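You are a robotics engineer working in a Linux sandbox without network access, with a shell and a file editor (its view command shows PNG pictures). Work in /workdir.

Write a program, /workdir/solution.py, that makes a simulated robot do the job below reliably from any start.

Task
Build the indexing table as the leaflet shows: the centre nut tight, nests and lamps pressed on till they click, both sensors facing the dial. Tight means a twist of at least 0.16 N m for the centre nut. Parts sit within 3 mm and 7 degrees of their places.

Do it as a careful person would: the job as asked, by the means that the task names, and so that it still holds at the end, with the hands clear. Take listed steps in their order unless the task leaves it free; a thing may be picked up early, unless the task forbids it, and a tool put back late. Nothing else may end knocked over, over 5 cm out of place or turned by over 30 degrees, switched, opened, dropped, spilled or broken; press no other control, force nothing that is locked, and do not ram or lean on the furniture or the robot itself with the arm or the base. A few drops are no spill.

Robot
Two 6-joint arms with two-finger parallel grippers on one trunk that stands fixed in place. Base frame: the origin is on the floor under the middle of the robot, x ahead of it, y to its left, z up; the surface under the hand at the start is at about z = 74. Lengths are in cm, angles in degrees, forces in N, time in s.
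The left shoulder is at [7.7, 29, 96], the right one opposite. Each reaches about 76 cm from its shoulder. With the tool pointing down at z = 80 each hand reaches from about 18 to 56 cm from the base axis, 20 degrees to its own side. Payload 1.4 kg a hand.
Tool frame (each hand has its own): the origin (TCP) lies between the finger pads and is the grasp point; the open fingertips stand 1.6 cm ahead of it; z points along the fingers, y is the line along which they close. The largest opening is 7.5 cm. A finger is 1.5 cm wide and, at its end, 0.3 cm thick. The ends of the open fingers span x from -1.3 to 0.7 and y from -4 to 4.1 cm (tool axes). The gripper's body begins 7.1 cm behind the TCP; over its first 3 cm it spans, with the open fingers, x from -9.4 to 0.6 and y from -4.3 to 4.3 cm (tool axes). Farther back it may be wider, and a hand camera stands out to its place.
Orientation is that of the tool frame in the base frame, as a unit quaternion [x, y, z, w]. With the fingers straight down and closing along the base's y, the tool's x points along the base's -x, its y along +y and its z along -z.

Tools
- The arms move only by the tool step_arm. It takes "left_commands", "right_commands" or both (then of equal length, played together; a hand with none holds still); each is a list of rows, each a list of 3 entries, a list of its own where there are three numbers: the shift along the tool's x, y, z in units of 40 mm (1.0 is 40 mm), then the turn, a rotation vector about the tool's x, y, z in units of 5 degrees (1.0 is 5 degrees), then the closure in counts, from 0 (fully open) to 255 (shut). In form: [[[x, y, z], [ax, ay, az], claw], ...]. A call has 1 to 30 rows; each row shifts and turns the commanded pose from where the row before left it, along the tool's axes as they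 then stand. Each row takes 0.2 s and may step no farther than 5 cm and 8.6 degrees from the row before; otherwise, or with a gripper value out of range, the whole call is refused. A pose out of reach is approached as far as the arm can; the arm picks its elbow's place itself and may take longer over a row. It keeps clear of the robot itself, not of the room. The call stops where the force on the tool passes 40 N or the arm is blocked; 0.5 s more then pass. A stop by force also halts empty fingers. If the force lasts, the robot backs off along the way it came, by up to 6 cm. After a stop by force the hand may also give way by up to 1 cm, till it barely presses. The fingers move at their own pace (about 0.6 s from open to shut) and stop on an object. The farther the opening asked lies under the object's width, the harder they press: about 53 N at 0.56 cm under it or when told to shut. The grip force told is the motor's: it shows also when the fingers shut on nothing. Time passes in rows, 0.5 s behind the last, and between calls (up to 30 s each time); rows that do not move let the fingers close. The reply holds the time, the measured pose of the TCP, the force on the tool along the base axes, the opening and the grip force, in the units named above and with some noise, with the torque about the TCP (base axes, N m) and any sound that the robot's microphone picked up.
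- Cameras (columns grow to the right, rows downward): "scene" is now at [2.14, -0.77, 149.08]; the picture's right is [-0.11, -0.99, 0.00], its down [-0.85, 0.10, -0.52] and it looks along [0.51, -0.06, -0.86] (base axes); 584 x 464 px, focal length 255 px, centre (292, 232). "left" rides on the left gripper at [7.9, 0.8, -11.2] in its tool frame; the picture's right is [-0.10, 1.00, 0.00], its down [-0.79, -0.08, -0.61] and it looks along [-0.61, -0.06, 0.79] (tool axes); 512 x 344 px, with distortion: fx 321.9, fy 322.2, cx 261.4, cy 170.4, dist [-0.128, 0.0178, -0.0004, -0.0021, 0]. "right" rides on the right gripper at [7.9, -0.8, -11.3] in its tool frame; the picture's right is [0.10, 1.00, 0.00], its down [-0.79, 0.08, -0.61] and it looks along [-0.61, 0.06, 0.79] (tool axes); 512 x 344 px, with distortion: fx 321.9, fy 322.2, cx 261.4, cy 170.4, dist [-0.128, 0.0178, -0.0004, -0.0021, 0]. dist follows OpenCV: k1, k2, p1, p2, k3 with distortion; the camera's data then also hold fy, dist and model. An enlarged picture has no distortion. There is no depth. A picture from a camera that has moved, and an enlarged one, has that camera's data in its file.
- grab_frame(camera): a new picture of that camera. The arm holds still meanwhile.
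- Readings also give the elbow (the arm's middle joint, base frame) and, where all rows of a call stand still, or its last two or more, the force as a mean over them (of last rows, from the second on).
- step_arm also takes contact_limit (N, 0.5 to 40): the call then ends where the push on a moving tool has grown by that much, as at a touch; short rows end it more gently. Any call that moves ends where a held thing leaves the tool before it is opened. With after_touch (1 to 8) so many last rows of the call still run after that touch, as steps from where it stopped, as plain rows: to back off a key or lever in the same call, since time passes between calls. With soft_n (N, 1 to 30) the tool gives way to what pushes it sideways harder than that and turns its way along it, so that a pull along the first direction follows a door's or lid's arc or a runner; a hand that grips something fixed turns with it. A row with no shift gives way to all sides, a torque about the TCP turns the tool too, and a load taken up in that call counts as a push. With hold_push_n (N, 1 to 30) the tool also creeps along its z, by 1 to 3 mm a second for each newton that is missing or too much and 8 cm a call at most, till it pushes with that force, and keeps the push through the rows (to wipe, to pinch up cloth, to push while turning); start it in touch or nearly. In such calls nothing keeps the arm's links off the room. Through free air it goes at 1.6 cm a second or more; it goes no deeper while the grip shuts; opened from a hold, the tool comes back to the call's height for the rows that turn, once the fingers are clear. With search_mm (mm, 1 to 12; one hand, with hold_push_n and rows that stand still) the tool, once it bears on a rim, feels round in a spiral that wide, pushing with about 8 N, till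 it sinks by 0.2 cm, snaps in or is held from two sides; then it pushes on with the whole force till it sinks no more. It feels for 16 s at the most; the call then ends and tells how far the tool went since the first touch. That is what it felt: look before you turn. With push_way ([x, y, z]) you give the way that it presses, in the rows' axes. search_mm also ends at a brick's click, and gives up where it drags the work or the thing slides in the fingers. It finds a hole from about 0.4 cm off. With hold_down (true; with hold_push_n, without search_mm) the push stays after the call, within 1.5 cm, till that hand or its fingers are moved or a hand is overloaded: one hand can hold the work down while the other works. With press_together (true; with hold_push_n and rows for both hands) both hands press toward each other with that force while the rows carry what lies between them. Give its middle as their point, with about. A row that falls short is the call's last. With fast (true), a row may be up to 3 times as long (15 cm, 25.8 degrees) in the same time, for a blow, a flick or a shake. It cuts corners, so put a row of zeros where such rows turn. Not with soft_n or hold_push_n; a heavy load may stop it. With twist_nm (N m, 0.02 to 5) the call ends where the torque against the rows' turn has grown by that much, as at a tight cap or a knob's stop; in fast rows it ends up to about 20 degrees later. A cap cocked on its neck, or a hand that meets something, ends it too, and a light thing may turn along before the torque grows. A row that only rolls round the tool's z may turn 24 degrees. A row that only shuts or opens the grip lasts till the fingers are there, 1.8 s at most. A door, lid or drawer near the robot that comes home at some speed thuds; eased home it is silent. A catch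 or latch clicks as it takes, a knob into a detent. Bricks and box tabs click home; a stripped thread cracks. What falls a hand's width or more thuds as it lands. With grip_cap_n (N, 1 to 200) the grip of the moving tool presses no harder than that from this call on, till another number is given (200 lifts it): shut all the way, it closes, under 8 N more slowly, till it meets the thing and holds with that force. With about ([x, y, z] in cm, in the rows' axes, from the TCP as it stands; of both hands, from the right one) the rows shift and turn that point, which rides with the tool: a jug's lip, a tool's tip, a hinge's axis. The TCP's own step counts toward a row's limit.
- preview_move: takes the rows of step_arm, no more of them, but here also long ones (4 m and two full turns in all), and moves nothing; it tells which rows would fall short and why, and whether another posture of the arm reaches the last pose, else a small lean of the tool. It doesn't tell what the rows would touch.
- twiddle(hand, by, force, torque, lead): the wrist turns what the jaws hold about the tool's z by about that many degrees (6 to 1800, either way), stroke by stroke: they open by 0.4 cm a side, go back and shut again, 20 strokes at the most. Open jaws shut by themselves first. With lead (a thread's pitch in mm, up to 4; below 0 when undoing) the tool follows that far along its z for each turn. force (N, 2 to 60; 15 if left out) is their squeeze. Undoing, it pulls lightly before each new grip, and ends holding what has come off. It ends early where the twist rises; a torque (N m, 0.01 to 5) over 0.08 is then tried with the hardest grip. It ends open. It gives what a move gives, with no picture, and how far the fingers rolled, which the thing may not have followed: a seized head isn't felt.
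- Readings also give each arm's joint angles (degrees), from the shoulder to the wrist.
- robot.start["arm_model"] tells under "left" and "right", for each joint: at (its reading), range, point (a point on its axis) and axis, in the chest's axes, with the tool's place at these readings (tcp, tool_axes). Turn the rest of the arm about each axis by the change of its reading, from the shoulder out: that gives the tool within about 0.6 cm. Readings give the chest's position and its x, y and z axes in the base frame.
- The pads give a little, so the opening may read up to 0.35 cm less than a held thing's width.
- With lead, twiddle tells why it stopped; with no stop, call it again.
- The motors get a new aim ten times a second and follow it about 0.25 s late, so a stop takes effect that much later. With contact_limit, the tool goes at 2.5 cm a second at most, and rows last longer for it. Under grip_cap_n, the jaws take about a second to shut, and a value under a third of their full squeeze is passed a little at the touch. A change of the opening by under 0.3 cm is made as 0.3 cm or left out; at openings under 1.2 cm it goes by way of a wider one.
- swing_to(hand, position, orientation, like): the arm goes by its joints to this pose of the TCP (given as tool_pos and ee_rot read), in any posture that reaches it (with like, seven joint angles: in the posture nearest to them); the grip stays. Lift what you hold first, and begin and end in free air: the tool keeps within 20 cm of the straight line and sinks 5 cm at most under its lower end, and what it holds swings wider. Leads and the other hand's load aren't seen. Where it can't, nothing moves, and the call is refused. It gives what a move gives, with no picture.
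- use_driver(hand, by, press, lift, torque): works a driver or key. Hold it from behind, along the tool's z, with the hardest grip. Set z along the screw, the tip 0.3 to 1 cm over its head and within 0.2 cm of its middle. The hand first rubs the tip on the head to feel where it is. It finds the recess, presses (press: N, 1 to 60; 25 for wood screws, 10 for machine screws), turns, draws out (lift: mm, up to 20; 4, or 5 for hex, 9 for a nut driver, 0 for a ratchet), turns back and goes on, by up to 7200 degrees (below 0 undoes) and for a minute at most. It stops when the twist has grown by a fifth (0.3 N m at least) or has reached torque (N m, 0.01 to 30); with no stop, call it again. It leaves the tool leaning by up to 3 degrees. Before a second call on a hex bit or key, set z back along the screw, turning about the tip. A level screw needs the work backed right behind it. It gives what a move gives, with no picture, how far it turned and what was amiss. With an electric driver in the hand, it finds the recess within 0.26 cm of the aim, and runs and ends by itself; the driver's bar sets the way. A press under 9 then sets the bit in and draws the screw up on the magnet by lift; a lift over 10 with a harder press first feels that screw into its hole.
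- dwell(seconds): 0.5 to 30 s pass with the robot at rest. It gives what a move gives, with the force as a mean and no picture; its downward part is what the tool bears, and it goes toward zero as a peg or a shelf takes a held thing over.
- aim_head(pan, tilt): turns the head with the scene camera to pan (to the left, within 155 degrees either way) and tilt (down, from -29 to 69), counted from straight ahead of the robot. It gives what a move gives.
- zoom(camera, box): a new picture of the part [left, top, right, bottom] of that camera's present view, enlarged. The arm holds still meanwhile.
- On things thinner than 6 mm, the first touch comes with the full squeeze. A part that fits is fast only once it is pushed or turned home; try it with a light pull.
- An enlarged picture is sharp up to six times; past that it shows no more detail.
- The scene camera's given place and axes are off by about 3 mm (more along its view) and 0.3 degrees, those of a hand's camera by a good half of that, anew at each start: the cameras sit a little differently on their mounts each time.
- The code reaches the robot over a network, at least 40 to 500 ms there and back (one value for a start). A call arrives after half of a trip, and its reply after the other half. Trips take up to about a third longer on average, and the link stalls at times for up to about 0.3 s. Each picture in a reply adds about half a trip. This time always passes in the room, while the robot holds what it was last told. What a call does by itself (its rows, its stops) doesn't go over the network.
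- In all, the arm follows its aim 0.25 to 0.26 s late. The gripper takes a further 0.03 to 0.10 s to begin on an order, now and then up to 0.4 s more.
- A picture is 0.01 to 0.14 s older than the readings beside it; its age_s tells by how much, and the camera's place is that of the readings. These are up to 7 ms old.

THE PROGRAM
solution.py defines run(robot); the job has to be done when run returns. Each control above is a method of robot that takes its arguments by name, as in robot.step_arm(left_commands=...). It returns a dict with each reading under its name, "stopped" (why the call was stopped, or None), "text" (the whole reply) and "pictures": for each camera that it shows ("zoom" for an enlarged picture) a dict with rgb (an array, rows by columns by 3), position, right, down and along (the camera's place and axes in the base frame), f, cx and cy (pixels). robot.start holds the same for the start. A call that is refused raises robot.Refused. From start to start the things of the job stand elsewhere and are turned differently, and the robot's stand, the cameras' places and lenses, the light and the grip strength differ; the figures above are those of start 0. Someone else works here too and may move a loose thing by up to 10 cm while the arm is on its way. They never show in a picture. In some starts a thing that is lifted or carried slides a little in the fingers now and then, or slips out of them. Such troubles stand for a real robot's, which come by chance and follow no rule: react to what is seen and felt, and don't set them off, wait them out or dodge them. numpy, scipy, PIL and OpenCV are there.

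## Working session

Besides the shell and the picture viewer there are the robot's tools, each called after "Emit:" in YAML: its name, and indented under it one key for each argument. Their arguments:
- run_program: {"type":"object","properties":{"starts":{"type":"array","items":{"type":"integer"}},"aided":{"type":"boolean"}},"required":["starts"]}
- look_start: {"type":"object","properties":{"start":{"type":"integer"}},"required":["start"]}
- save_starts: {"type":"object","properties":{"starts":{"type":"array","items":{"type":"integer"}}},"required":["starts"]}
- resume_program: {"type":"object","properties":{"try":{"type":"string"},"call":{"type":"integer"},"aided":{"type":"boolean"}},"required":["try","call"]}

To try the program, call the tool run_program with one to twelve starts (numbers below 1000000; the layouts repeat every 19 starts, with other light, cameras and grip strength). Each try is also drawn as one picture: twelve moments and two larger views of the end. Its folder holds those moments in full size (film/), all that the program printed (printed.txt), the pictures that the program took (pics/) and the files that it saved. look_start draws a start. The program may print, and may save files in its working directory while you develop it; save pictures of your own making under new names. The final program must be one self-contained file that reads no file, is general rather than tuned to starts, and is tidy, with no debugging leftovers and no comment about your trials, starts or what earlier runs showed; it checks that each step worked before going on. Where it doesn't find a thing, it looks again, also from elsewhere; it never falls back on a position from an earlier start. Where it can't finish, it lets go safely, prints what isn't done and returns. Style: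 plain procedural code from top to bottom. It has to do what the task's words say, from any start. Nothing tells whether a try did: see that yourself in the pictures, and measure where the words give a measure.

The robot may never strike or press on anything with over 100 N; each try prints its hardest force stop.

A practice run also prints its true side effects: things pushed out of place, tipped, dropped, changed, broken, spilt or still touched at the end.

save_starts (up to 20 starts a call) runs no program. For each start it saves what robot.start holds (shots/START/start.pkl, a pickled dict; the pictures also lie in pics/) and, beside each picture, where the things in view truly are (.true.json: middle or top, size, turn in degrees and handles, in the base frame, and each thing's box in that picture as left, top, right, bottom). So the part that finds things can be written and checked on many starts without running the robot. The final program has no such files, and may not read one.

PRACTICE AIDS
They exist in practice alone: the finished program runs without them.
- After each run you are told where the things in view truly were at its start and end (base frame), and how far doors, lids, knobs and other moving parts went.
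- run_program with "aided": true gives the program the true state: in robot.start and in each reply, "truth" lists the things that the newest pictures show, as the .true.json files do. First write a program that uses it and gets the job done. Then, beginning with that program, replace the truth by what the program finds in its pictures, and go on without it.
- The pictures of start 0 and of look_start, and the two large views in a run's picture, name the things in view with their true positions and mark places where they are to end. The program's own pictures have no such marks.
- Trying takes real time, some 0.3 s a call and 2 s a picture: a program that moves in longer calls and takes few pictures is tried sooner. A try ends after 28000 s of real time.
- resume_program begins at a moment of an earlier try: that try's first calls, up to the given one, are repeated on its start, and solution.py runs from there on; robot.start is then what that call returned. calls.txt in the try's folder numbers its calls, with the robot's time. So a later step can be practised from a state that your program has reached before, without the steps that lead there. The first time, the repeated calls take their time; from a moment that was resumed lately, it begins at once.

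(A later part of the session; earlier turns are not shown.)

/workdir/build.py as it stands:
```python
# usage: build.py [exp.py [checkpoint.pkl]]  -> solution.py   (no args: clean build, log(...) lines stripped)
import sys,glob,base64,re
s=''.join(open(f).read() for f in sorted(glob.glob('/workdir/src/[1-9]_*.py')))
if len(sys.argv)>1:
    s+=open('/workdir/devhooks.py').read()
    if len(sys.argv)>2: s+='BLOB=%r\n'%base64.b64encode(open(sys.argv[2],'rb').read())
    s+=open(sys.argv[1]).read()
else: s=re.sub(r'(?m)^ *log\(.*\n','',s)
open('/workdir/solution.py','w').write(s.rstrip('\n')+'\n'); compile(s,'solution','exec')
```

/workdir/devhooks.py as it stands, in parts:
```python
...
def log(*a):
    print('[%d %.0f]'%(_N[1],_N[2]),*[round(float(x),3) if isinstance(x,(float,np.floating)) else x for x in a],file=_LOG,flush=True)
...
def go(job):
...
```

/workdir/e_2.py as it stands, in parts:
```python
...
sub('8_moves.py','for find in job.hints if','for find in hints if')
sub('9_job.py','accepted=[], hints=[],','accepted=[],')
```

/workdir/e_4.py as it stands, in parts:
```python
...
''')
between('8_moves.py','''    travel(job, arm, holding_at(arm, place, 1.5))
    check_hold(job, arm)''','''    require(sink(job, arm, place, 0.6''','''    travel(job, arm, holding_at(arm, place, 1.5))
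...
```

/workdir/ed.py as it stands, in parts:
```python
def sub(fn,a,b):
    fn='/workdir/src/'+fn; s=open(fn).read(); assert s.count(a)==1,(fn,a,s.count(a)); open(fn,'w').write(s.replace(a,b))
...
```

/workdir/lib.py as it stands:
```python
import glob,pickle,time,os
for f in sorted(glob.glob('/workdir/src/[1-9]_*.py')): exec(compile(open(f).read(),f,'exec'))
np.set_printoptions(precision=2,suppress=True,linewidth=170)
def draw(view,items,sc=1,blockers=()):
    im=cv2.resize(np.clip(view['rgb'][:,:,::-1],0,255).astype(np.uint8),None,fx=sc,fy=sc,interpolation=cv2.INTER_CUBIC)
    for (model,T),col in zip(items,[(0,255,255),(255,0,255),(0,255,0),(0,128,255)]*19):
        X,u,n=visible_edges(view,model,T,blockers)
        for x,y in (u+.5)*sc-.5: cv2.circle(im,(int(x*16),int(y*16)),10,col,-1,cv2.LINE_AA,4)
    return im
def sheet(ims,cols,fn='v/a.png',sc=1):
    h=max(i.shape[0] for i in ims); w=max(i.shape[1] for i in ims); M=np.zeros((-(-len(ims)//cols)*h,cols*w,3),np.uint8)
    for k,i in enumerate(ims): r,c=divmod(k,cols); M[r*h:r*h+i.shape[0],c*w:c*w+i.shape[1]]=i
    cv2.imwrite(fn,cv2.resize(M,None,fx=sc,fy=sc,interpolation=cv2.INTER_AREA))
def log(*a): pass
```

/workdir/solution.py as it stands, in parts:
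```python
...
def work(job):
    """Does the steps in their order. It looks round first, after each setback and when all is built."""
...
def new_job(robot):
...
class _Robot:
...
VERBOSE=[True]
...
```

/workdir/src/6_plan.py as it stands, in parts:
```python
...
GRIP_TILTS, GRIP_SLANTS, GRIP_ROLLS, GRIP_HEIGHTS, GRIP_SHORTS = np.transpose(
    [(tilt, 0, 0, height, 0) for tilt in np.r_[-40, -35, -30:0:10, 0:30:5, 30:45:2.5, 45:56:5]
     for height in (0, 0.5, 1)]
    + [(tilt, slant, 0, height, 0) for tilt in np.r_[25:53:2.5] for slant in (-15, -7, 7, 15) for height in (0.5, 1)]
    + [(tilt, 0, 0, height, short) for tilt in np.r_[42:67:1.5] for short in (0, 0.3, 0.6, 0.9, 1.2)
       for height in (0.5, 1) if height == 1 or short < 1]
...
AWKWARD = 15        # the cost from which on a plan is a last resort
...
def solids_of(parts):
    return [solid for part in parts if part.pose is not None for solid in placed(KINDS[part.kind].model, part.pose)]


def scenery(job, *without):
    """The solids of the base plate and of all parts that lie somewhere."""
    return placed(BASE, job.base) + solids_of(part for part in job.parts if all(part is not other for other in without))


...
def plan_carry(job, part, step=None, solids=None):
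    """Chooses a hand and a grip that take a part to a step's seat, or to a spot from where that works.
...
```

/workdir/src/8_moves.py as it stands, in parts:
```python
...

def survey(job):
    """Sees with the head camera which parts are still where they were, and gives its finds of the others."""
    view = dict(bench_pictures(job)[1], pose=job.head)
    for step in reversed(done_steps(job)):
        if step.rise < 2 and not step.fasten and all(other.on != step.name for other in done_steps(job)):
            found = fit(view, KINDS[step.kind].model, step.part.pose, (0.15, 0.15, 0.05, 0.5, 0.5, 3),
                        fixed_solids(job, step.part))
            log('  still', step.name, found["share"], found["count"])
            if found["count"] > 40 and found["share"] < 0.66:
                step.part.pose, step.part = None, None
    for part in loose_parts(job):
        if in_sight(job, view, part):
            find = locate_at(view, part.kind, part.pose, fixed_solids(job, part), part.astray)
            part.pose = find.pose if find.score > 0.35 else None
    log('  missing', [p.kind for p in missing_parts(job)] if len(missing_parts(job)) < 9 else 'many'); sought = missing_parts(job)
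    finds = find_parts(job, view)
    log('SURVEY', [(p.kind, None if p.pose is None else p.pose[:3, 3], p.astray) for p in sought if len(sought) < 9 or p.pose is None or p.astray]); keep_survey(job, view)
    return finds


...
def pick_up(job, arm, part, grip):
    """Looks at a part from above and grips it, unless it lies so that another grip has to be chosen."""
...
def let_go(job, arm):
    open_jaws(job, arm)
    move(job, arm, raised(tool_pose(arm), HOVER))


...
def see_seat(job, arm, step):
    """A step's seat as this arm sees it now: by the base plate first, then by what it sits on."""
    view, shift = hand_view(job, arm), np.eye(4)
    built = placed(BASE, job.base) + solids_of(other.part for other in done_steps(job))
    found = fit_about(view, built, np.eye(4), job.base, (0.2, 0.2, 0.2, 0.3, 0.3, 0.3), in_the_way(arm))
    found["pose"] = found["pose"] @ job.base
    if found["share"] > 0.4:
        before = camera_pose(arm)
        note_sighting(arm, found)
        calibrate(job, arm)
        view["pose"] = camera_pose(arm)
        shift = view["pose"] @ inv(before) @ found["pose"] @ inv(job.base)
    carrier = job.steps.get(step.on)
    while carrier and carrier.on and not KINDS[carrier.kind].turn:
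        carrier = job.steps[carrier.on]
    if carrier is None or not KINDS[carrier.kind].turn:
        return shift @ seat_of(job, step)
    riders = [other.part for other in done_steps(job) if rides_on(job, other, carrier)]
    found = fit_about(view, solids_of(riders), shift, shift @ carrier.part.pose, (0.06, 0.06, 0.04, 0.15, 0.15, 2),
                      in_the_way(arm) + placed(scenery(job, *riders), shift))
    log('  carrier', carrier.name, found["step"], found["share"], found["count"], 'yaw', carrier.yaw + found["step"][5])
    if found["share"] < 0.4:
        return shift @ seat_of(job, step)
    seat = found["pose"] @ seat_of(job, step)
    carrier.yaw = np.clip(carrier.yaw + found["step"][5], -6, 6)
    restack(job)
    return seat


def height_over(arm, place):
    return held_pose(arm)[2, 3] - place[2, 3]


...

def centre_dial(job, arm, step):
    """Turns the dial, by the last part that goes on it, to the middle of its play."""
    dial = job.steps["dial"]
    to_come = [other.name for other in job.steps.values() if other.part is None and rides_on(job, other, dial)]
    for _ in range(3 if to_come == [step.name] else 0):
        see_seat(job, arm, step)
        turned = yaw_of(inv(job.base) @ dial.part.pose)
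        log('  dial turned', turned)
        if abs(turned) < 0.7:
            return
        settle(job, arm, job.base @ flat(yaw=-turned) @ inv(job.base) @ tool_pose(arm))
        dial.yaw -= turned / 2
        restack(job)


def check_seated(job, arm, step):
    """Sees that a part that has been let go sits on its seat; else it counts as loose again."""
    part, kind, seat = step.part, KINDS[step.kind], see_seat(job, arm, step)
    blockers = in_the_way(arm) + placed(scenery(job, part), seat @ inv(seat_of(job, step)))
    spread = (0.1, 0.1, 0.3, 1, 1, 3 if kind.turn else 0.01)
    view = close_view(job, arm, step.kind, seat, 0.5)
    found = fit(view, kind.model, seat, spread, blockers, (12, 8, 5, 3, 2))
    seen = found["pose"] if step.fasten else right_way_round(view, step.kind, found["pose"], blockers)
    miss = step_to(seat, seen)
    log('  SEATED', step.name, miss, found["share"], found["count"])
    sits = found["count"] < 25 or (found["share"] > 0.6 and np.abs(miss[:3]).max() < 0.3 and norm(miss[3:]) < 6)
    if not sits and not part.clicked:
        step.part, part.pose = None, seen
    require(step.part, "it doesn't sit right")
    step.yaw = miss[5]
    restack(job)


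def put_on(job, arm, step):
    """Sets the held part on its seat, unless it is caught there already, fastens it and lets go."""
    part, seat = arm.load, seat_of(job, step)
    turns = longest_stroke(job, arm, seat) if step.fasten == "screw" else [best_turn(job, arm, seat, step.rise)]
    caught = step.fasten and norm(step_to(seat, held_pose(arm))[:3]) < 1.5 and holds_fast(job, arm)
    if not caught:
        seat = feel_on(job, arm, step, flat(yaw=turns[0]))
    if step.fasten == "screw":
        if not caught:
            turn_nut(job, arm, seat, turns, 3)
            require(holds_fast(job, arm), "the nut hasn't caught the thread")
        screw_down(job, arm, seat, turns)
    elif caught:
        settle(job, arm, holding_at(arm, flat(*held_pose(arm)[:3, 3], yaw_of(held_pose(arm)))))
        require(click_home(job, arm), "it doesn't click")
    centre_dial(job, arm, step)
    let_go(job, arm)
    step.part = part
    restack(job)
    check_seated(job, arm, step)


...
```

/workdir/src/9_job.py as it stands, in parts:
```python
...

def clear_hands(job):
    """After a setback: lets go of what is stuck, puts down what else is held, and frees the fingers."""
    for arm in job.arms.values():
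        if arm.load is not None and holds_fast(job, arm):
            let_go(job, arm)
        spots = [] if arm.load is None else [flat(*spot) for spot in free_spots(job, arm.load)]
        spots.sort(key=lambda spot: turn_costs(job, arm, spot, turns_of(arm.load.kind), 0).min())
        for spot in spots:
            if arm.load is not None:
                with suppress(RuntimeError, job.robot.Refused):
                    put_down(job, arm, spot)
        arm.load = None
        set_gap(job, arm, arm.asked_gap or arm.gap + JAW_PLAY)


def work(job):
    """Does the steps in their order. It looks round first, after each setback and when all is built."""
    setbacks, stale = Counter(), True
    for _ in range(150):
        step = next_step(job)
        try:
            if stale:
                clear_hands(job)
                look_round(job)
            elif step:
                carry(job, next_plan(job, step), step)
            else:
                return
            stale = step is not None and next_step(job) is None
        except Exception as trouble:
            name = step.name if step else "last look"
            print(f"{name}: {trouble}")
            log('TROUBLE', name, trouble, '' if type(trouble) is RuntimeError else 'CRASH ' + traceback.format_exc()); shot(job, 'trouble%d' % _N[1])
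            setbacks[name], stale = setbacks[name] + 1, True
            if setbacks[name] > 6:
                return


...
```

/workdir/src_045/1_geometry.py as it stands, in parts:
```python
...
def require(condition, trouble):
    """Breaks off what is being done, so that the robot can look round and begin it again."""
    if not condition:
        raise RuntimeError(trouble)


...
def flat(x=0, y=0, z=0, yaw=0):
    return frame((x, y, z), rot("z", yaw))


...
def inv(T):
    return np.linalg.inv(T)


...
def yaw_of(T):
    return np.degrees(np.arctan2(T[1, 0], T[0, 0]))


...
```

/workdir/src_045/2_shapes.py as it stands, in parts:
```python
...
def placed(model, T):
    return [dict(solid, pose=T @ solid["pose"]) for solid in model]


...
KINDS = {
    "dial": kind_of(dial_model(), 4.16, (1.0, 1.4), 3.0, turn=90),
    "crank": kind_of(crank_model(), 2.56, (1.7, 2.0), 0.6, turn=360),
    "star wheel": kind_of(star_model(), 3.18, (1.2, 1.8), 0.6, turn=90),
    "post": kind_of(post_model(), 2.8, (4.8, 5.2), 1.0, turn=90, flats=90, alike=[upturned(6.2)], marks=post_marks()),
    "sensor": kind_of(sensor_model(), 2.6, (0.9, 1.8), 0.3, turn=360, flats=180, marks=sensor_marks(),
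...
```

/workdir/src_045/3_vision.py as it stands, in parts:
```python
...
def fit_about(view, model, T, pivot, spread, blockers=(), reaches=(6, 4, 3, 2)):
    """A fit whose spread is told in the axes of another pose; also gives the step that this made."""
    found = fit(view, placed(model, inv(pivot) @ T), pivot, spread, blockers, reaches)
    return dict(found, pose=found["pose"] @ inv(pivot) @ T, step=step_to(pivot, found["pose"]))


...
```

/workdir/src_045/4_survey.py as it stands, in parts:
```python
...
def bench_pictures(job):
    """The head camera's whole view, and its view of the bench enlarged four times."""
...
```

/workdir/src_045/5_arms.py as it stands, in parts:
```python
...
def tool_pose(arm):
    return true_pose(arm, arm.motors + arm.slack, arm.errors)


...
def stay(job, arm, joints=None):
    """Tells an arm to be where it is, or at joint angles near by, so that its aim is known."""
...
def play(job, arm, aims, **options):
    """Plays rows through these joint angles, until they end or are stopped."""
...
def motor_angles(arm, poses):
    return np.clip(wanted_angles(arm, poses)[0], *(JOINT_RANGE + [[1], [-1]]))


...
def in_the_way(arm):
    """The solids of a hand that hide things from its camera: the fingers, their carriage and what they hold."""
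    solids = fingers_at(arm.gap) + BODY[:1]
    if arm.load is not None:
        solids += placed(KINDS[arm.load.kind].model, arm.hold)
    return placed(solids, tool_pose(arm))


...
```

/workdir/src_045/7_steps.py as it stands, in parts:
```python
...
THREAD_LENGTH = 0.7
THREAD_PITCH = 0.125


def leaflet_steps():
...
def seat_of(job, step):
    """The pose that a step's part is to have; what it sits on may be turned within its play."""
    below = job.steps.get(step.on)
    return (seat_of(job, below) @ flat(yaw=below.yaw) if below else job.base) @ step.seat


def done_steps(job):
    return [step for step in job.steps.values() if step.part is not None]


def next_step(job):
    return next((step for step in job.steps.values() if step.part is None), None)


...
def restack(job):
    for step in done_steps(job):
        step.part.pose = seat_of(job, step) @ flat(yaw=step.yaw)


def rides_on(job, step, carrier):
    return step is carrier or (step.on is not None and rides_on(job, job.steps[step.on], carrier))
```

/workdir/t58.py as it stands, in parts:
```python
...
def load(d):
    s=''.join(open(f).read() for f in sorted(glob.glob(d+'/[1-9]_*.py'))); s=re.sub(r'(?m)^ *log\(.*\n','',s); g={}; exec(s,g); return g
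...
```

```bash
cd /workdir && cat src/6_plan.py; cat x20.py xf.py
```

```text
# ---------------------------------------------------------------- keeping clear and choosing grips

CELL = 0.25
GRID_CORNER = np.array([-20, -110.0])
GRID_SHAPE = (880, 520)
TRUNK = [prism(rectangle(36, 110), 0, 85, None)]

# Grips: the tool's tilt, its slant to the side and its roll, how high the part is taken (0 to 1), and
# how far short of its middle. Slanted grips reach behind the table, short ones to the far edge of the reach.
GRIP_TILTS, GRIP_SLANTS, GRIP_ROLLS, GRIP_HEIGHTS, GRIP_SHORTS = np.transpose(
    [(tilt, 0, 0, height, 0) for tilt in np.r_[-40, -35, -30:0:10, 0:30:5, 30:45:2.5, 45:56:5]
     for height in (0, 0.5, 1)]
    + [(tilt, slant, 0, height, 0) for tilt in np.r_[25:53:2.5] for slant in (-15, -7, 7, 15) for height in (0.5, 1)]
    + [(tilt, 0, 0, height, short) for tilt in np.r_[42:67:1.5] for short in (0, 0.3, 0.6, 0.9, 1.2)
       for height in (0.5, 1) if height == 1 or short < 1]
    + [(way * tilt, 0, 0, height, 0) for tilt in range(70, 171, 10) for way in (1, -1)
       for height in (0, 1) if height == 0 or tilt > 110]
    + [(90, 0, roll, 0, 0) for roll in (90, -90)])
FROM_THE_SIDE = np.abs(GRIP_TILTS) >= 70    # grips for a part that has fallen over
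BEARING_STEP = 5
BEARINGS = np.arange(0, 360, BEARING_STEP)
JAW_PLAY = 1.6      # how much wider than a part the jaws stand while they go round it
HOVER = 3.0
AWKWARD = 15        # the cost from which on a plan is a last resort
TALLEST = 7.2       # of the loose parts: an empty hand travels above them, wherever they stand


def solids_of(parts):
    return [solid for part in parts if part.pose is not None for solid in placed(KINDS[part.kind].model, part.pose)]


def scenery(job, *without):
    """The solids of the base plate and of all parts that lie somewhere."""
    return placed(BASE, job.base) + solids_of(part for part in job.parts if all(part is not other for other in without))


def furniture(job):
    """The robot's trunk, and stairs that cover the leaning leaflet."""
    return TRUNK + [prism(rectangle(2, 43), 0, min(3.4 * (stair + 1), 27), None, job.leaflet @ flat(2 * stair + 0.7))
                    for stair in range(9)]


def height_map(solids):
    """The height of some solids over each cell of the bench."""
    shapes = [(apply(solid["pose"], solid["corners"]), solid["planes"] is not None) for solid in solids]
    ground = np.full(GRID_SHAPE, BENCH_Z, np.float32)
    for corners, convex in sorted(shapes, key=lambda shape: shape[0][..., 2].max()):
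        paint(ground, (corners[..., :2] - GRID_CORNER) / CELL, float(corners[..., 2].max()), convex)
    return ground


def widened(ground, margin):
    size = 2 * int(round(margin / CELL)) + 1
    return cv2.dilate(ground, cv2.getStructuringElement(cv2.MORPH_ELLIPSE, (size, size)))


def grounds_of(job, solids, roomy=0.9):
    """Height maps of some solids with a tight, a roomy and a wide margin."""
    ground = height_map(solids + furniture(job))
    return [widened(ground, margin) for margin in (0.25, roomy, 2.0)]


def headroom(ground, poses, points):
    """For each pose, the least height of the points over the ground."""
    to_cells = (np.diag([1 / CELL, 1 / CELL, 1, 1]) @ flat(*(CELL / 2 - GRID_CORNER)) @ poses)[:, :3].astype(np.float32)
    points, rooms = np.c_[points, np.ones(len(points))].T.astype(np.float32), [np.zeros(0)]
    for first in range(0, len(poses), 100):
        x, y, z = (to_cells[first:first + 100, axis] @ points for axis in range(3))
        cells = np.clip(y, 0, GRID_SHAPE[0] - 1).astype(np.int32) * GRID_SHAPE[1]
        cells += np.clip(x, 0, GRID_SHAPE[1] - 1).astype(np.int32)
        rooms.append((z - ground.take(cells)).min(1))
    return np.concatenate(rooms)


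def travel(job, arm, goal):
    """Takes the tool to a pose: straight up, across just over all that is in the way, straight down."""
    start = tool_pose(arm)
    ends = motor_angles(arm, [start, goal])
    poses = true_pose(arm, np.linspace(*ends, int(np.abs(ends[1] - ends[0]).max() / 1.5) + 2), arm.errors)
    points = np.r_[finger_points(arm.gap), finger_points(max(arm.gap, arm.asked_gap)), arm.body]
    ground = widened(height_map(scenery(job) + furniture(job)), 2.5)
    if arm.load is None:
        ground = np.maximum(ground, BENCH_Z + TALLEST)
    else:
        points = np.r_[points, apply(arm.hold, KINDS[arm.load.kind].corners)]
    lift = np.maximum(0, 2.2 - headroom(ground, poses, points))
    heights = maximum_filter1d(poses[:, 2, 3] + lift, 5, mode="nearest")
    poses[:, 2, 3] = np.minimum(np.maximum.accumulate(heights), np.maximum.accumulate(heights[::-1])[::-1])
    for leg in (line(start, poses[0]), poses, line(poses[-1], goal)):
        if len(leg) > 1:
            follow(job, arm, leg, 4.0 if arm.load is None else 3.0)


def grips_of(kind):
    """Tool poses in a part's frame: a row for each grip, a column for each bearing."""
    R = rot("z", BEARINGS) @ (rot("x", GRIP_SLANTS) @ tool_turn(0, GRIP_TILTS) @ rot("z", GRIP_ROLLS))[:, None]
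    pad = R @ PAD + GRIP_SHORTS[:, None, None] * rot("z", BEARINGS)[..., 0]
    lowest = (R @ FINGERS[1]["corners"].T)[..., 2, :].min(-1)
    tips = KINDS[kind].tips[0] + GRIP_HEIGHTS[:, None] * min(np.ptp(KINDS[kind].tips), 1.2)
    sides = KINDS[kind].height * (0.5 - 0.25 * GRIP_HEIGHTS[:, None])
    heights = np.where(FROM_THE_SIDE[:, None], sides - pad[..., 2], tips - lowest)
    return frame(np.stack([-pad[..., 0], -pad[..., 1], heights], -1), R)


def strain(arm, poses):
    """A cost that grows toward the limits of the arm, and is infinite at them."""
    joints, stretch = wanted_angles(arm, poses)
    room = np.minimum(joints - JOINT_RANGE[0], JOINT_RANGE[1] - joints)
    room = np.c_[room - 4, (FULL_STRETCH - stretch) * 5]
    cost = 1.5 * (np.maximum(0, 1 - room / 15) ** 2).sum(1)
    return cost + np.select([room.min(1) < -1.5, room.min(1) < 0], [np.inf, AWKWARD])


def pose_costs(arm, kind, poses, grounds, rise):
    """How awkward each tool pose is for gripping a part or letting it go, coming from so far above."""
    tilt, slant = -np.degrees(np.arcsin(np.clip(poses[:, 2, :2], -1, 1))).T
    cost = np.maximum(strain(arm, poses), strain(arm, raised(poses, rise))) + (tilt / np.where(tilt < 0, 25, 45)) ** 2
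    cost += np.where((np.abs(slant) < 25) & (poses[:, 2, 2] < 0), (slant / 10) ** 2, np.inf)
    usable = np.flatnonzero(np.isfinite(cost))
    tight, roomy, wide = grounds
    fingers = np.vstack([finger_points(KINDS[kind].width + spare) for spare in (2 * CELL, JAW_PLAY)])
    for ground, points, needed, penalty in ((tight, fingers, -0.1, np.inf), (tight, arm.body, 0, np.inf),
                                            (tight, fingers, 0.05, AWKWARD), (roomy, arm.body, 0.3, AWKWARD),
                                            (roomy, fingers, 0.05, 0.6), (wide, arm.body, 0.7, 0.6),
                                            (wide, arm.body, 2.0, 0.4), (tight, SIGHT_LINE, 0, 1.5)):
        cost[usable[headroom(ground, poses[usable], points) < needed]] += penalty
        usable = usable[np.isfinite(cost[usable])]
    return cost


def grip_costs(arm, kind, pose, grounds, rise=HOVER):
    poses = (pose @ grips_of(kind)).reshape(-1, 4, 4)
    costs = pose_costs(arm, kind, poses, grounds, rise).reshape(-1, len(BEARINGS))
    shallow = 0.6 * GRIP_HEIGHTS + 2 * GRIP_SHORTS + 3 * GRIP_SHORTS ** 2 + 2 * AWKWARD * (GRIP_SHORTS > 1)
    return costs + (shallow + 2 * (GRIP_SLANTS != 0))[:, None]


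def askew(kind, most=0):
    """For each grip, a cost for how far the jaws stand off the part's flats; a sensor's ends are flats too."""
    flats = KINDS[kind].flats
    angle = np.abs(wrapped(BEARINGS, flats)) if flats else np.zeros(len(BEARINGS))
    cost = np.where(angle > most, np.inf, angle / 10 + (angle / 15) ** 2)
    return np.where(GRIP_ROLLS[:, None] == 0, cost, 0 if kind == "sensor" else np.inf)


def shunned(part, hand):
    """For each grip, a cost for being like one with which this hand has failed at this part."""
    return sum(1.0 * (np.abs(GRIP_TILTS - GRIP_TILTS[row]) < 8)[:, None]
               + 1.0 * (np.abs(wrapped(BEARINGS - BEARINGS[column])) < 20)
               for side, row, column in part.failures if side == hand)


def turns_of(kind):
    """The angles by which a part can be turned and look the same."""
    return np.arange(0, 360, KINDS[kind].turn or BEARING_STEP)


def onward_costs(kind, at_end):
    """For each grip, the least cost at the end of a carry, however the part is turned there."""
    return np.min([np.roll(at_end, turn // BEARING_STEP, 1) for turn in turns_of(kind)], 0)


def from_the_edge(job, points):
    return (np.array([32.5, 65]) - np.abs(apply(inv(job.bench), points)[..., :2])).min(-1)


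def free_spots(job, part):
    """Clear places on the bench, near the robot, where a part can be put down and gripped anew."""
    radius = KINDS[part.kind].radius
    ground = height_map(scenery(job, part) + furniture(job))
    room = cv2.distanceTransform((ground <= BENCH_Z).astype(np.uint8), cv2.DIST_L2, 5) * CELL - radius
    rows, columns = np.mgrid[0:GRID_SHAPE[0]:4, 0:GRID_SHAPE[1]:4].reshape(2, -1)
    spots = np.c_[np.c_[columns, rows] * CELL + GRID_CORNER, np.full(len(rows), BENCH_Z)]
    usable = (from_the_edge(job, spots) > radius + 2.5) & (room[rows, columns] > 1.5)
    spots, cramped = spots[usable], 4 * np.maximum(0, 5 - room[rows, columns][usable])
    left, right = (np.abs(norm(spots[:, :2] - shoulder(hand)[:2]) - 40) for hand in SIDES)
    chosen = []
    for away in (np.maximum(left, right), left, right, left, right):
        chosen.append(spots[(away + cramped).argmin()])
        cramped = cramped + 100 * (norm(spots - chosen[-1]) < 8)
    return chosen


def rests_at(part, spot):
    """The poses in which a part that has fallen over can be laid on a spot: on a side, or as it lies now."""
    kind = KINDS[part.kind]
    rests = [frame(spot + [0, 0, kind.width / 2], R) @ flat(z=-kind.height / 2) for R in ways_to_lie(part.kind, 45)]
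    if abs(lean_of(part.pose) - 90) > 15:
        now = frame(R=part.pose[:3, :3]) @ flat(z=-kind.height / 2)
        rests += [flat(*spot, yaw) @ raised(now, -apply(now, kind.corners)[:, 2].min()) for yaw in range(0, 360, 45)]
    return [rest for rest in rests if apply(rest, kind.corners)[:, 2].min() > BENCH_Z - 0.3]


def seat_costs(job, step, grounds):
    """For each hand, the cost of each grip for putting a step's part on its seat."""
    costs = {}
    for hand, arm in job.arms.items():
        cost = grip_costs(arm, step.kind, seat_of(job, step), grounds, step.rise + HOVER) + askew(step.kind)
        if step.fasten == "screw":
            cost = maximum_filter1d(cost, 100 // BEARING_STEP + 1, axis=1, mode="wrap")
        lever = (np.maximum(0, GRIP_TILTS - (28 if step.fasten else 35)) / 7) ** 2
        lever[(GRIP_SHORTS > 0) | (GRIP_SLANTS != 0) | FROM_THE_SIDE] = np.inf
        costs[hand] = onward_costs(step.kind, cost) + lever[:, None]
    return costs


def cheapest(plans):
    return min(plans, key=lambda plan: plan.cost)


def plan_carry(job, part, step=None, solids=None):
    """Chooses a hand and a grip that take a part to a step's seat, or to a spot from where that works.

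    Without a step it goes to a spot. A part that has fallen over is stood on the bench first, and
    may before that have to be laid another way round. The plan's cost is infinite where nothing works.
    """
    kind, grips, plans, fallen = part.kind, grips_of(part.kind), [], lean_of(part.pose) > 40
    grounds = grounds_of(job, scenery(job, part) if solids is None else solids)
    seated = seat_costs(job, step, grounds) if step else dict.fromkeys(SIDES, 0)

    def costs_at(pose):
        return {hand: grip_costs(arm, kind, pose, grounds) + shunned(part, hand) for hand, arm in job.arms.items()}

    def least(costs, onward):
        return min((costs[hand] + askew(kind) + onward[hand]).min() for hand in SIDES)

    def consider(onward, spot, extra, off_flats=0):
        for hand in SIDES:
            costs = here[hand] + askew(kind, off_flats) + onward[hand] + extra
            best = np.unravel_index(costs.argmin(), costs.shape)
            plans.append(SimpleNamespace(cost=costs[best], arm=job.arms[hand], part=part, grip=grips[best], spot=spot,
                                         choice=(hand, *best)))

    def consider_spot(spot, costs, extra):
        extra += 1.5 * (part.moves + 1) + 0.3 * max(0, 8 - from_the_edge(job, spot[:3, 3]))
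        consider({hand: onward_costs(kind, costs[hand]) for hand in SIDES}, spot, extra, 30)

    here = costs_at(part.pose)
    consider(seated, None, 0 if step and not fallen else np.inf)
    for spot in free_spots(job, part) if cheapest(plans).cost > 2.5 else ():
        there = costs_at(flat(*spot))
        for yaw in yaws_of(kind):
            turned = {hand: np.roll(there[hand], -yaw // BEARING_STEP, 1) for hand in SIDES}
            consider_spot(flat(*spot, yaw), turned, least(turned, seated))
        rests = rests_at(part, spot) if fallen else []
        lying = [costs_at(rest) for rest in rests]
        to_stand = [least(costs, {hand: there[hand].min(1, keepdims=True) for hand in SIDES}) + 5 for costs in lying]
        by_way_of = {hand: np.min([onward_costs(kind, costs[hand]) + extra + 5 for costs, extra in zip(lying, to_stand)]
                                  or [np.inf], 0) for hand in SIDES}
        for rest, costs, extra in zip(rests, lying, to_stand):
            consider_spot(rest, costs, min(extra, least(costs, by_way_of)))
    return cheapest(plans)


def deepened(job, arm, part, planned, seen, grip):
    """A grip that falls short of a part's middle, finely varied to get as near to it as room and reach allow."""
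    turns, tilts, shorts = np.mgrid[-6:6.1, -3:3.1:0.25, 0:1.55:0.1].reshape(3, -1)
    pad = apply(grip, PAD)
    pads = np.c_[shorts[:, None] * pad[:2] / norm(pad[:2]), np.full(len(shorts), pad[2])]
    grips = frame(R=rot("z", turns)) @ frame(pads, grip[:3, :3] @ rot("y", tilts)) @ frame(-PAD)
    costs = pose_costs(arm, part.kind, planned @ grips, grounds_of(job, scenery(job, part), 0.5), 0)
    costs += strain(arm, seen @ grips) + 12 * shorts
    log('  deepened', costs.min(), turns[costs.argmin()], tilts[costs.argmin()], shorts[costs.argmin()])
    return grips[costs.argmin()] if np.isfinite(costs.min()) else grip


def turn_costs(job, arm, place, turns, rise):
    """How awkward it is to set the held part at a place, for each of these turns."""
    poses = place @ frame(R=rot("z", turns)) @ inv(arm.hold)
    return pose_costs(arm, arm.load.kind, poses, grounds_of(job, scenery(job)), rise + HOVER)


_shut_in=shut_in; HID=[]
def shut_in(job,part): return False if any(part is p for p in HID) else _shut_in(job,part)
_np2=next_plan
def next_plan(job,step):
    if HID and HID[0].kind==step.kind and len(HID)==1:
        HID.append(None); log('FORGET',HID[0].pose[:3,3]); HID[0].pose=None; look_round(job)
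        if HID[0].pose is not None: log('FOUND',HID[0].pose[:3,3],HID[0].astray)
    return _np2(job,step)
def run(robot):
    robot=_Robot(robot); VERBOSE[0]=False; KEEP[0]=True
    job=new_job(robot); look_round(job)
    rng=np.random.default_rng(int(abs(sum(job.arms['left'].errors))*1e6)%100000)
    kinds=list(rng.permutation(['nut','nut','nest','nest','red workpiece','sensor','sensor','green lamp','red lamp']))
    for kind in kinds*2:
        try:
            part=min(loose_parts(job,kind),key=lambda p:p.pose[0,3]); K=KINDS[kind]
            x,y=(rng.uniform(16,20),rng.choice([-1,1])*rng.uniform(2,5)) if kind=='sensor' else (12.2+K.radius+rng.uniform(.9,1.5),rng.uniform(-3,3))
            spot=job.base@flat(x,y,-PLATE_HEIGHT,rng.uniform(0,360))
            if min(norm(p.pose[:2,3]-spot[:2,3])-KINDS[p.kind].radius for p in loose_parts(job) if p is not part)<K.radius+1.5: continue
            grounds=grounds_of(job,scenery(job,part)); plans=[]
            for hand,arm in job.arms.items():
                c=grip_costs(arm,kind,part.pose,grounds)+askew(kind)+onward_costs(kind,grip_costs(arm,kind,spot,grounds))+np.where((GRIP_SLANTS==0)&(GRIP_SHORTS==0),0,np.inf)[:,None]
                best=np.unravel_index(c.argmin(),c.shape)
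                plans.append(SimpleNamespace(cost=c[best],arm=arm,part=part,grip=grips_of(kind)[best],spot=spot,choice=(hand,*best)))
            plan=cheapest(plans)
            if plan.cost>14: log('NO PLAN',kind,x,y,plan.cost); continue
            carry(job,plan,None)
            if part.moves: log('HIDDEN',kind,x,y); HID.append(part); part.moves=0; break
        except Exception as e:
            log('TROUBLE setup',kind,e,'' if type(e) is RuntimeError else traceback.format_exc())
            clear_hands(job); look_round(job)
    go(job)

def run(robot):
    robot=_Robot(robot); VERBOSE[0]=False; KEEP[0]=True
    go(restore(robot,BLOB) if 'BLOB' in globals() else new_job(robot))
```

```bash
cd /workdir && cp -r src src_048 && cat > e_1.py <<'EOF'
from ed import *
sub('8_moves.py','''    view = dict(bench_pictures(job)[1], pose=job.head)
    for step in reversed''','''    view = dict(bench_pictures(job)[1], pose=job.head)
    if next_step(job) is None:
        see_turn(job, view, job.steps["dial"], np.eye(4), [])
    for step in reversed''')
sub('8_moves.py','''def survey(job):''','''def see_turn(job, view, carrier, shift, blockers):
    """Sees how far a part is turned in its play with all that it carries; refines the view's shift for them."""
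    riders, before = [step.part for step in done_steps(job) if rides_on(job, step, carrier)], carrier.part.pose
    found = fit_about(view, solids_of(riders), shift, shift @ before, (0.06, 0.06, 0.04, 0.15, 0.15, 2),
                      blockers + placed(scenery(job, *riders), shift))
    log('  carrier', carrier.name, found["step"], found["share"], found["count"], 'yaw', carrier.yaw + found["step"][5])
    if found["share"] < 0.4:
        return shift
    carrier.yaw = np.clip(carrier.yaw + found["step"][5], -6, 6)
    restack(job)
    return found["pose"] @ before @ inv(carrier.part.pose)


def survey(job):''')
s=open('src/8_moves.py').read()
a=s.index('    if carrier is None or not KINDS[carrier.kind].turn:'); b=s.index('def height_over')
s=s[:a]+'''    if carrier and KINDS[carrier.kind].turn:
        shift = see_turn(job, view, carrier, shift, in_the_way(arm))
    return shift @ seat_of(job, step)


'''+s[b:]
a=s.index('def centre_dial'); b=s.index('def check_seated')
s=s[:a]+'''def dial_turn(job):
    return yaw_of(inv(job.base) @ job.steps["dial"].part.pose)


def centre_dial(job, arm, step):
    """Eases the dial to the middle of its play, by the workpiece that is held in its nest."""
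    stay(job, arm)
    for _ in range(10):
        see_seat(job, arm, step)
        log('  dial turned', dial_turn(job))
        if abs(dial_turn(job)) < 0.6:
            return
        turn = job.base @ flat(yaw=-np.clip(dial_turn(job), -1.3, 1.3)) @ inv(job.base)
        here, there = motor_angles(arm, [tool_pose(arm), turn @ tool_pose(arm)])
        play(job, arm, np.linspace(arm.aim, arm.aim + there - here, 3)[1:])


'''+s[b:]
s=s.replace('''def put_on(job, arm, step):
    """Sets the held part on its seat, unless it is caught there already, fastens it and lets go."""
    part, seat = arm.load, seat_of(job, step)
''','''def leave_on(job, arm, step):
    """Lets go of a part on its seat. The last one to go on the dial centres the dial first."""
    part = arm.load
    if step.name == LAST_ON_DIAL:
        centre_dial(job, arm, step)
    let_go(job, arm)
    step.part = part
    restack(job)
    check_seated(job, arm, step)


def put_on(job, arm, step):
    """Sets the held part on its seat, unless it is caught there already, fastens it and lets go."""
    seat = seat_of(job, step)
''')
s=s.replace('''    centre_dial(job, arm, step)
    let_go(job, arm)
    step.part = part
    restack(job)
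    check_seated(job, arm, step)


def put_down''','''    leave_on(job, arm, step)


def put_down''')
open('src/8_moves.py','w').write(s)
sub('7_steps.py','THREAD_PITCH = 0.125\n','THREAD_PITCH = 0.125\nLAST_ON_DIAL = "red workpiece"\n')
sub('9_job.py','''def clear_hands(job):''','''def turn_dial_back(job):
    """Grips a workpiece where it sits on the finished table, to centre the dial once more."""
    step = job.steps[LAST_ON_DIAL]
    plan = plan_carry(job, step.part, step)
    log('TURN BACK', dial_turn(job), plan.arm.hand, GRIP_TILTS[plan.choice[1]], plan.cost, plan.spot)
    require(plan.cost < AWKWARD and plan.spot is None, "no hand gets at the dial")
    step.part = None
    pick_up(job, plan.arm, plan.part, plan.grip)
    require(plan.arm.load, "the workpiece isn't where it was")
    leave_on(job, plan.arm, step)


def clear_hands(job):''')
sub('9_job.py','''            else:
                return
            stale = step is not None and next_step(job) is None
''','''            elif abs(dial_turn(job)) > 1.8 and setbacks["turned dial"] < 2:
                setbacks["turned dial"] += 1
                turn_dial_back(job)
            else:
                return
            stale = not stale and next_step(job) is None
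''')
EOF
python3 e_1.py && diff -r src_048 src | head -200
```

```text
diff -r src_048/7_steps.py src/7_steps.py
5a6
> LAST_ON_DIAL = "red workpiece"
diff -r src_048/8_moves.py src/8_moves.py
18a19,31
> def see_turn(job, view, carrier, shift, blockers):
>     """Sees how far a part is turned in its play with all that it carries; refines the view's shift for them."""
>     riders, before = [step.part for step in done_steps(job) if rides_on(job, step, carrier)], carrier.part.pose
>     found = fit_about(view, solids_of(riders), shift, shift @ before, (0.06, 0.06, 0.04, 0.15, 0.15, 2),
>                       blockers + placed(scenery(job, *riders), shift))
>     log('  carrier', carrier.name, found["step"], found["share"], found["count"], 'yaw', carrier.yaw + found["step"][5])
>     if found["share"] < 0.4:
>         return shift
>     carrier.yaw = np.clip(carrier.yaw + found["step"][5], -6, 6)
>     restack(job)
>     return found["pose"] @ before @ inv(carrier.part.pose)
> 
> 
21a35,36
>     if next_step(job) is None:
>         see_turn(job, view, job.steps["dial"], np.eye(4), [])
280,291c295,297
<     if carrier is None or not KINDS[carrier.kind].turn:
<         return shift @ seat_of(job, step)
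<     riders = [other.part for other in done_steps(job) if rides_on(job, other, carrier)]
<     found = fit_about(view, solids_of(riders), shift, shift @ carrier.part.pose, (0.06, 0.06, 0.04, 0.15, 0.15, 2),
<                       in_the_way(arm) + placed(scenery(job, *riders), shift))
<     log('  carrier', carrier.name, found["step"], found["share"], found["count"], 'yaw', carrier.yaw + found["step"][5])
<     if found["share"] < 0.4:
<         return shift @ seat_of(job, step)
<     seat = found["pose"] @ seat_of(job, step)
<     carrier.yaw = np.clip(carrier.yaw + found["step"][5], -6, 6)
<     restack(job)
<     return seat
---
>     if carrier and KINDS[carrier.kind].turn:
>         shift = see_turn(job, view, carrier, shift, in_the_way(arm))
>     return shift @ seat_of(job, step)
430a437,440
> def dial_turn(job):
>     return yaw_of(inv(job.base) @ job.steps["dial"].part.pose)
> 
> 
432,435c442,444
<     """Turns the dial, by the last part that goes on it, to the middle of its play."""
<     dial = job.steps["dial"]
<     to_come = [other.name for other in job.steps.values() if other.part is None and rides_on(job, other, dial)]
<     for _ in range(3 if to_come == [step.name] else 0):
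---
>     """Eases the dial to the middle of its play, by the workpiece that is held in its nest."""
>     stay(job, arm)
>     for _ in range(10):
437,439c446,447
<         turned = yaw_of(inv(job.base) @ dial.part.pose)
<         log('  dial turned', turned)
<         if abs(turned) < 0.7:
---
>         log('  dial turned', dial_turn(job))
>         if abs(dial_turn(job)) < 0.6:
441,443c449,451
<         settle(job, arm, job.base @ flat(yaw=-turned) @ inv(job.base) @ tool_pose(arm))
<         dial.yaw -= turned / 2
<         restack(job)
---
>         turn = job.base @ flat(yaw=-np.clip(dial_turn(job), -1.3, 1.3)) @ inv(job.base)
>         here, there = motor_angles(arm, [tool_pose(arm), turn @ tool_pose(arm)])
>         play(job, arm, np.linspace(arm.aim, arm.aim + there - here, 3)[1:])
463a472,482
> def leave_on(job, arm, step):
>     """Lets go of a part on its seat. The last one to go on the dial centres the dial first."""
>     part = arm.load
>     if step.name == LAST_ON_DIAL:
>         centre_dial(job, arm, step)
>     let_go(job, arm)
>     step.part = part
>     restack(job)
>     check_seated(job, arm, step)
> 
> 
466c485
<     part, seat = arm.load, seat_of(job, step)
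---
>     seat = seat_of(job, step)
479,483c498
<     centre_dial(job, arm, step)
<     let_go(job, arm)
<     step.part = part
<     restack(job)
<     check_seated(job, arm, step)
---
>     leave_on(job, arm, step)
diff -r src_048/9_job.py src/9_job.py
59a60,71
> def turn_dial_back(job):
>     """Grips a workpiece where it sits on the finished table, to centre the dial once more."""
>     step = job.steps[LAST_ON_DIAL]
>     plan = plan_carry(job, step.part, step)
>     log('TURN BACK', dial_turn(job), plan.arm.hand, GRIP_TILTS[plan.choice[1]], plan.cost, plan.spot)
>     require(plan.cost < AWKWARD and plan.spot is None, "no hand gets at the dial")
>     step.part = None
>     pick_up(job, plan.arm, plan.part, plan.grip)
>     require(plan.arm.load, "the workpiece isn't where it was")
>     leave_on(job, plan.arm, step)
> 
> 
85a98,100
>             elif abs(dial_turn(job)) > 1.8 and setbacks["turned dial"] < 2:
>                 setbacks["turned dial"] += 1
>                 turn_dial_back(job)
88c103
<             stale = step is not None and next_step(job) is None
---
>             stale = not stale and next_step(job) is None
```

```bash
cd /workdir && cat > x21.py <<'EOF'

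_dial_turn=dial_turn; BIAS=[0.]
def dial_turn(job): return _dial_turn(job)-BIAS[0]
def run(robot):
    robot=_Robot(robot); VERBOSE[0]=False; KEEP[0]=False
    job=new_job(robot)
    work(job); log('FIRST END',len(done_steps(job)),_dial_turn(job) if next_step(job) is None else None)
    for bias in (2.6,-2.6):
        if next_step(job) is None:
            try:
                BIAS[0]=bias; turn_dial_back(job)
            except Exception as e: log('TROUBLE setup',e,traceback.format_exc())
            BIAS[0]=0; log('SPOILT',_dial_turn(job))
            if bias>0: work(job); log('AGAIN END',len(done_steps(job)),_dial_turn(job))
    go(job); log('FINAL',_dial_turn(job))
EOF
python3 build.py x21.py && python3 -c "
import ast;ast.parse(open('solution.py').read())" && cat > t78.py <<'EOF'
from lib import *
import glob,re,pickle,sys
for d in ['runs/048_start276','runs/048_start280','runs/044_start240','runs/047_start269']:
    f=sorted(glob.glob(d+'/survey*.pkl'),key=lambda f:int(re.findall(r'survey(\d+)',f)[0]))[-1]
    D=pickle.load(open(f,'rb')); job=SimpleNamespace(**D['job'])
    view=dict(D['view'],rgb=cv2.imread(f[:-3]+'png')[:,:,::-1].astype(np.float32))
    a=dial_turn(job); see_turn(job,view,job.steps['dial'],np.eye(4),[])
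    step=job.steps[LAST_ON_DIAL]; plan=plan_carry(job,step.part,step)
    print(d,a,dial_turn(job),plan.cost,plan.spot,plan.arm.hand,GRIP_TILTS[plan.choice[1]])
EOF
python3 t78.py
```

```text
runs/048_start276 -1.2863927969833229 -3.5115465074050087 0.01644067183955148 None right 0.0
runs/048_start280 -1.351781376319039 -1.4801127130083447 0.0 None left 0.0
runs/044_start240 -0.5773336859679953 -1.8664724997253415 0.0 None left 0.0
runs/047_start269 -0.11524792113814147 -0.06255252370549616 0.0 None left 0.0
```

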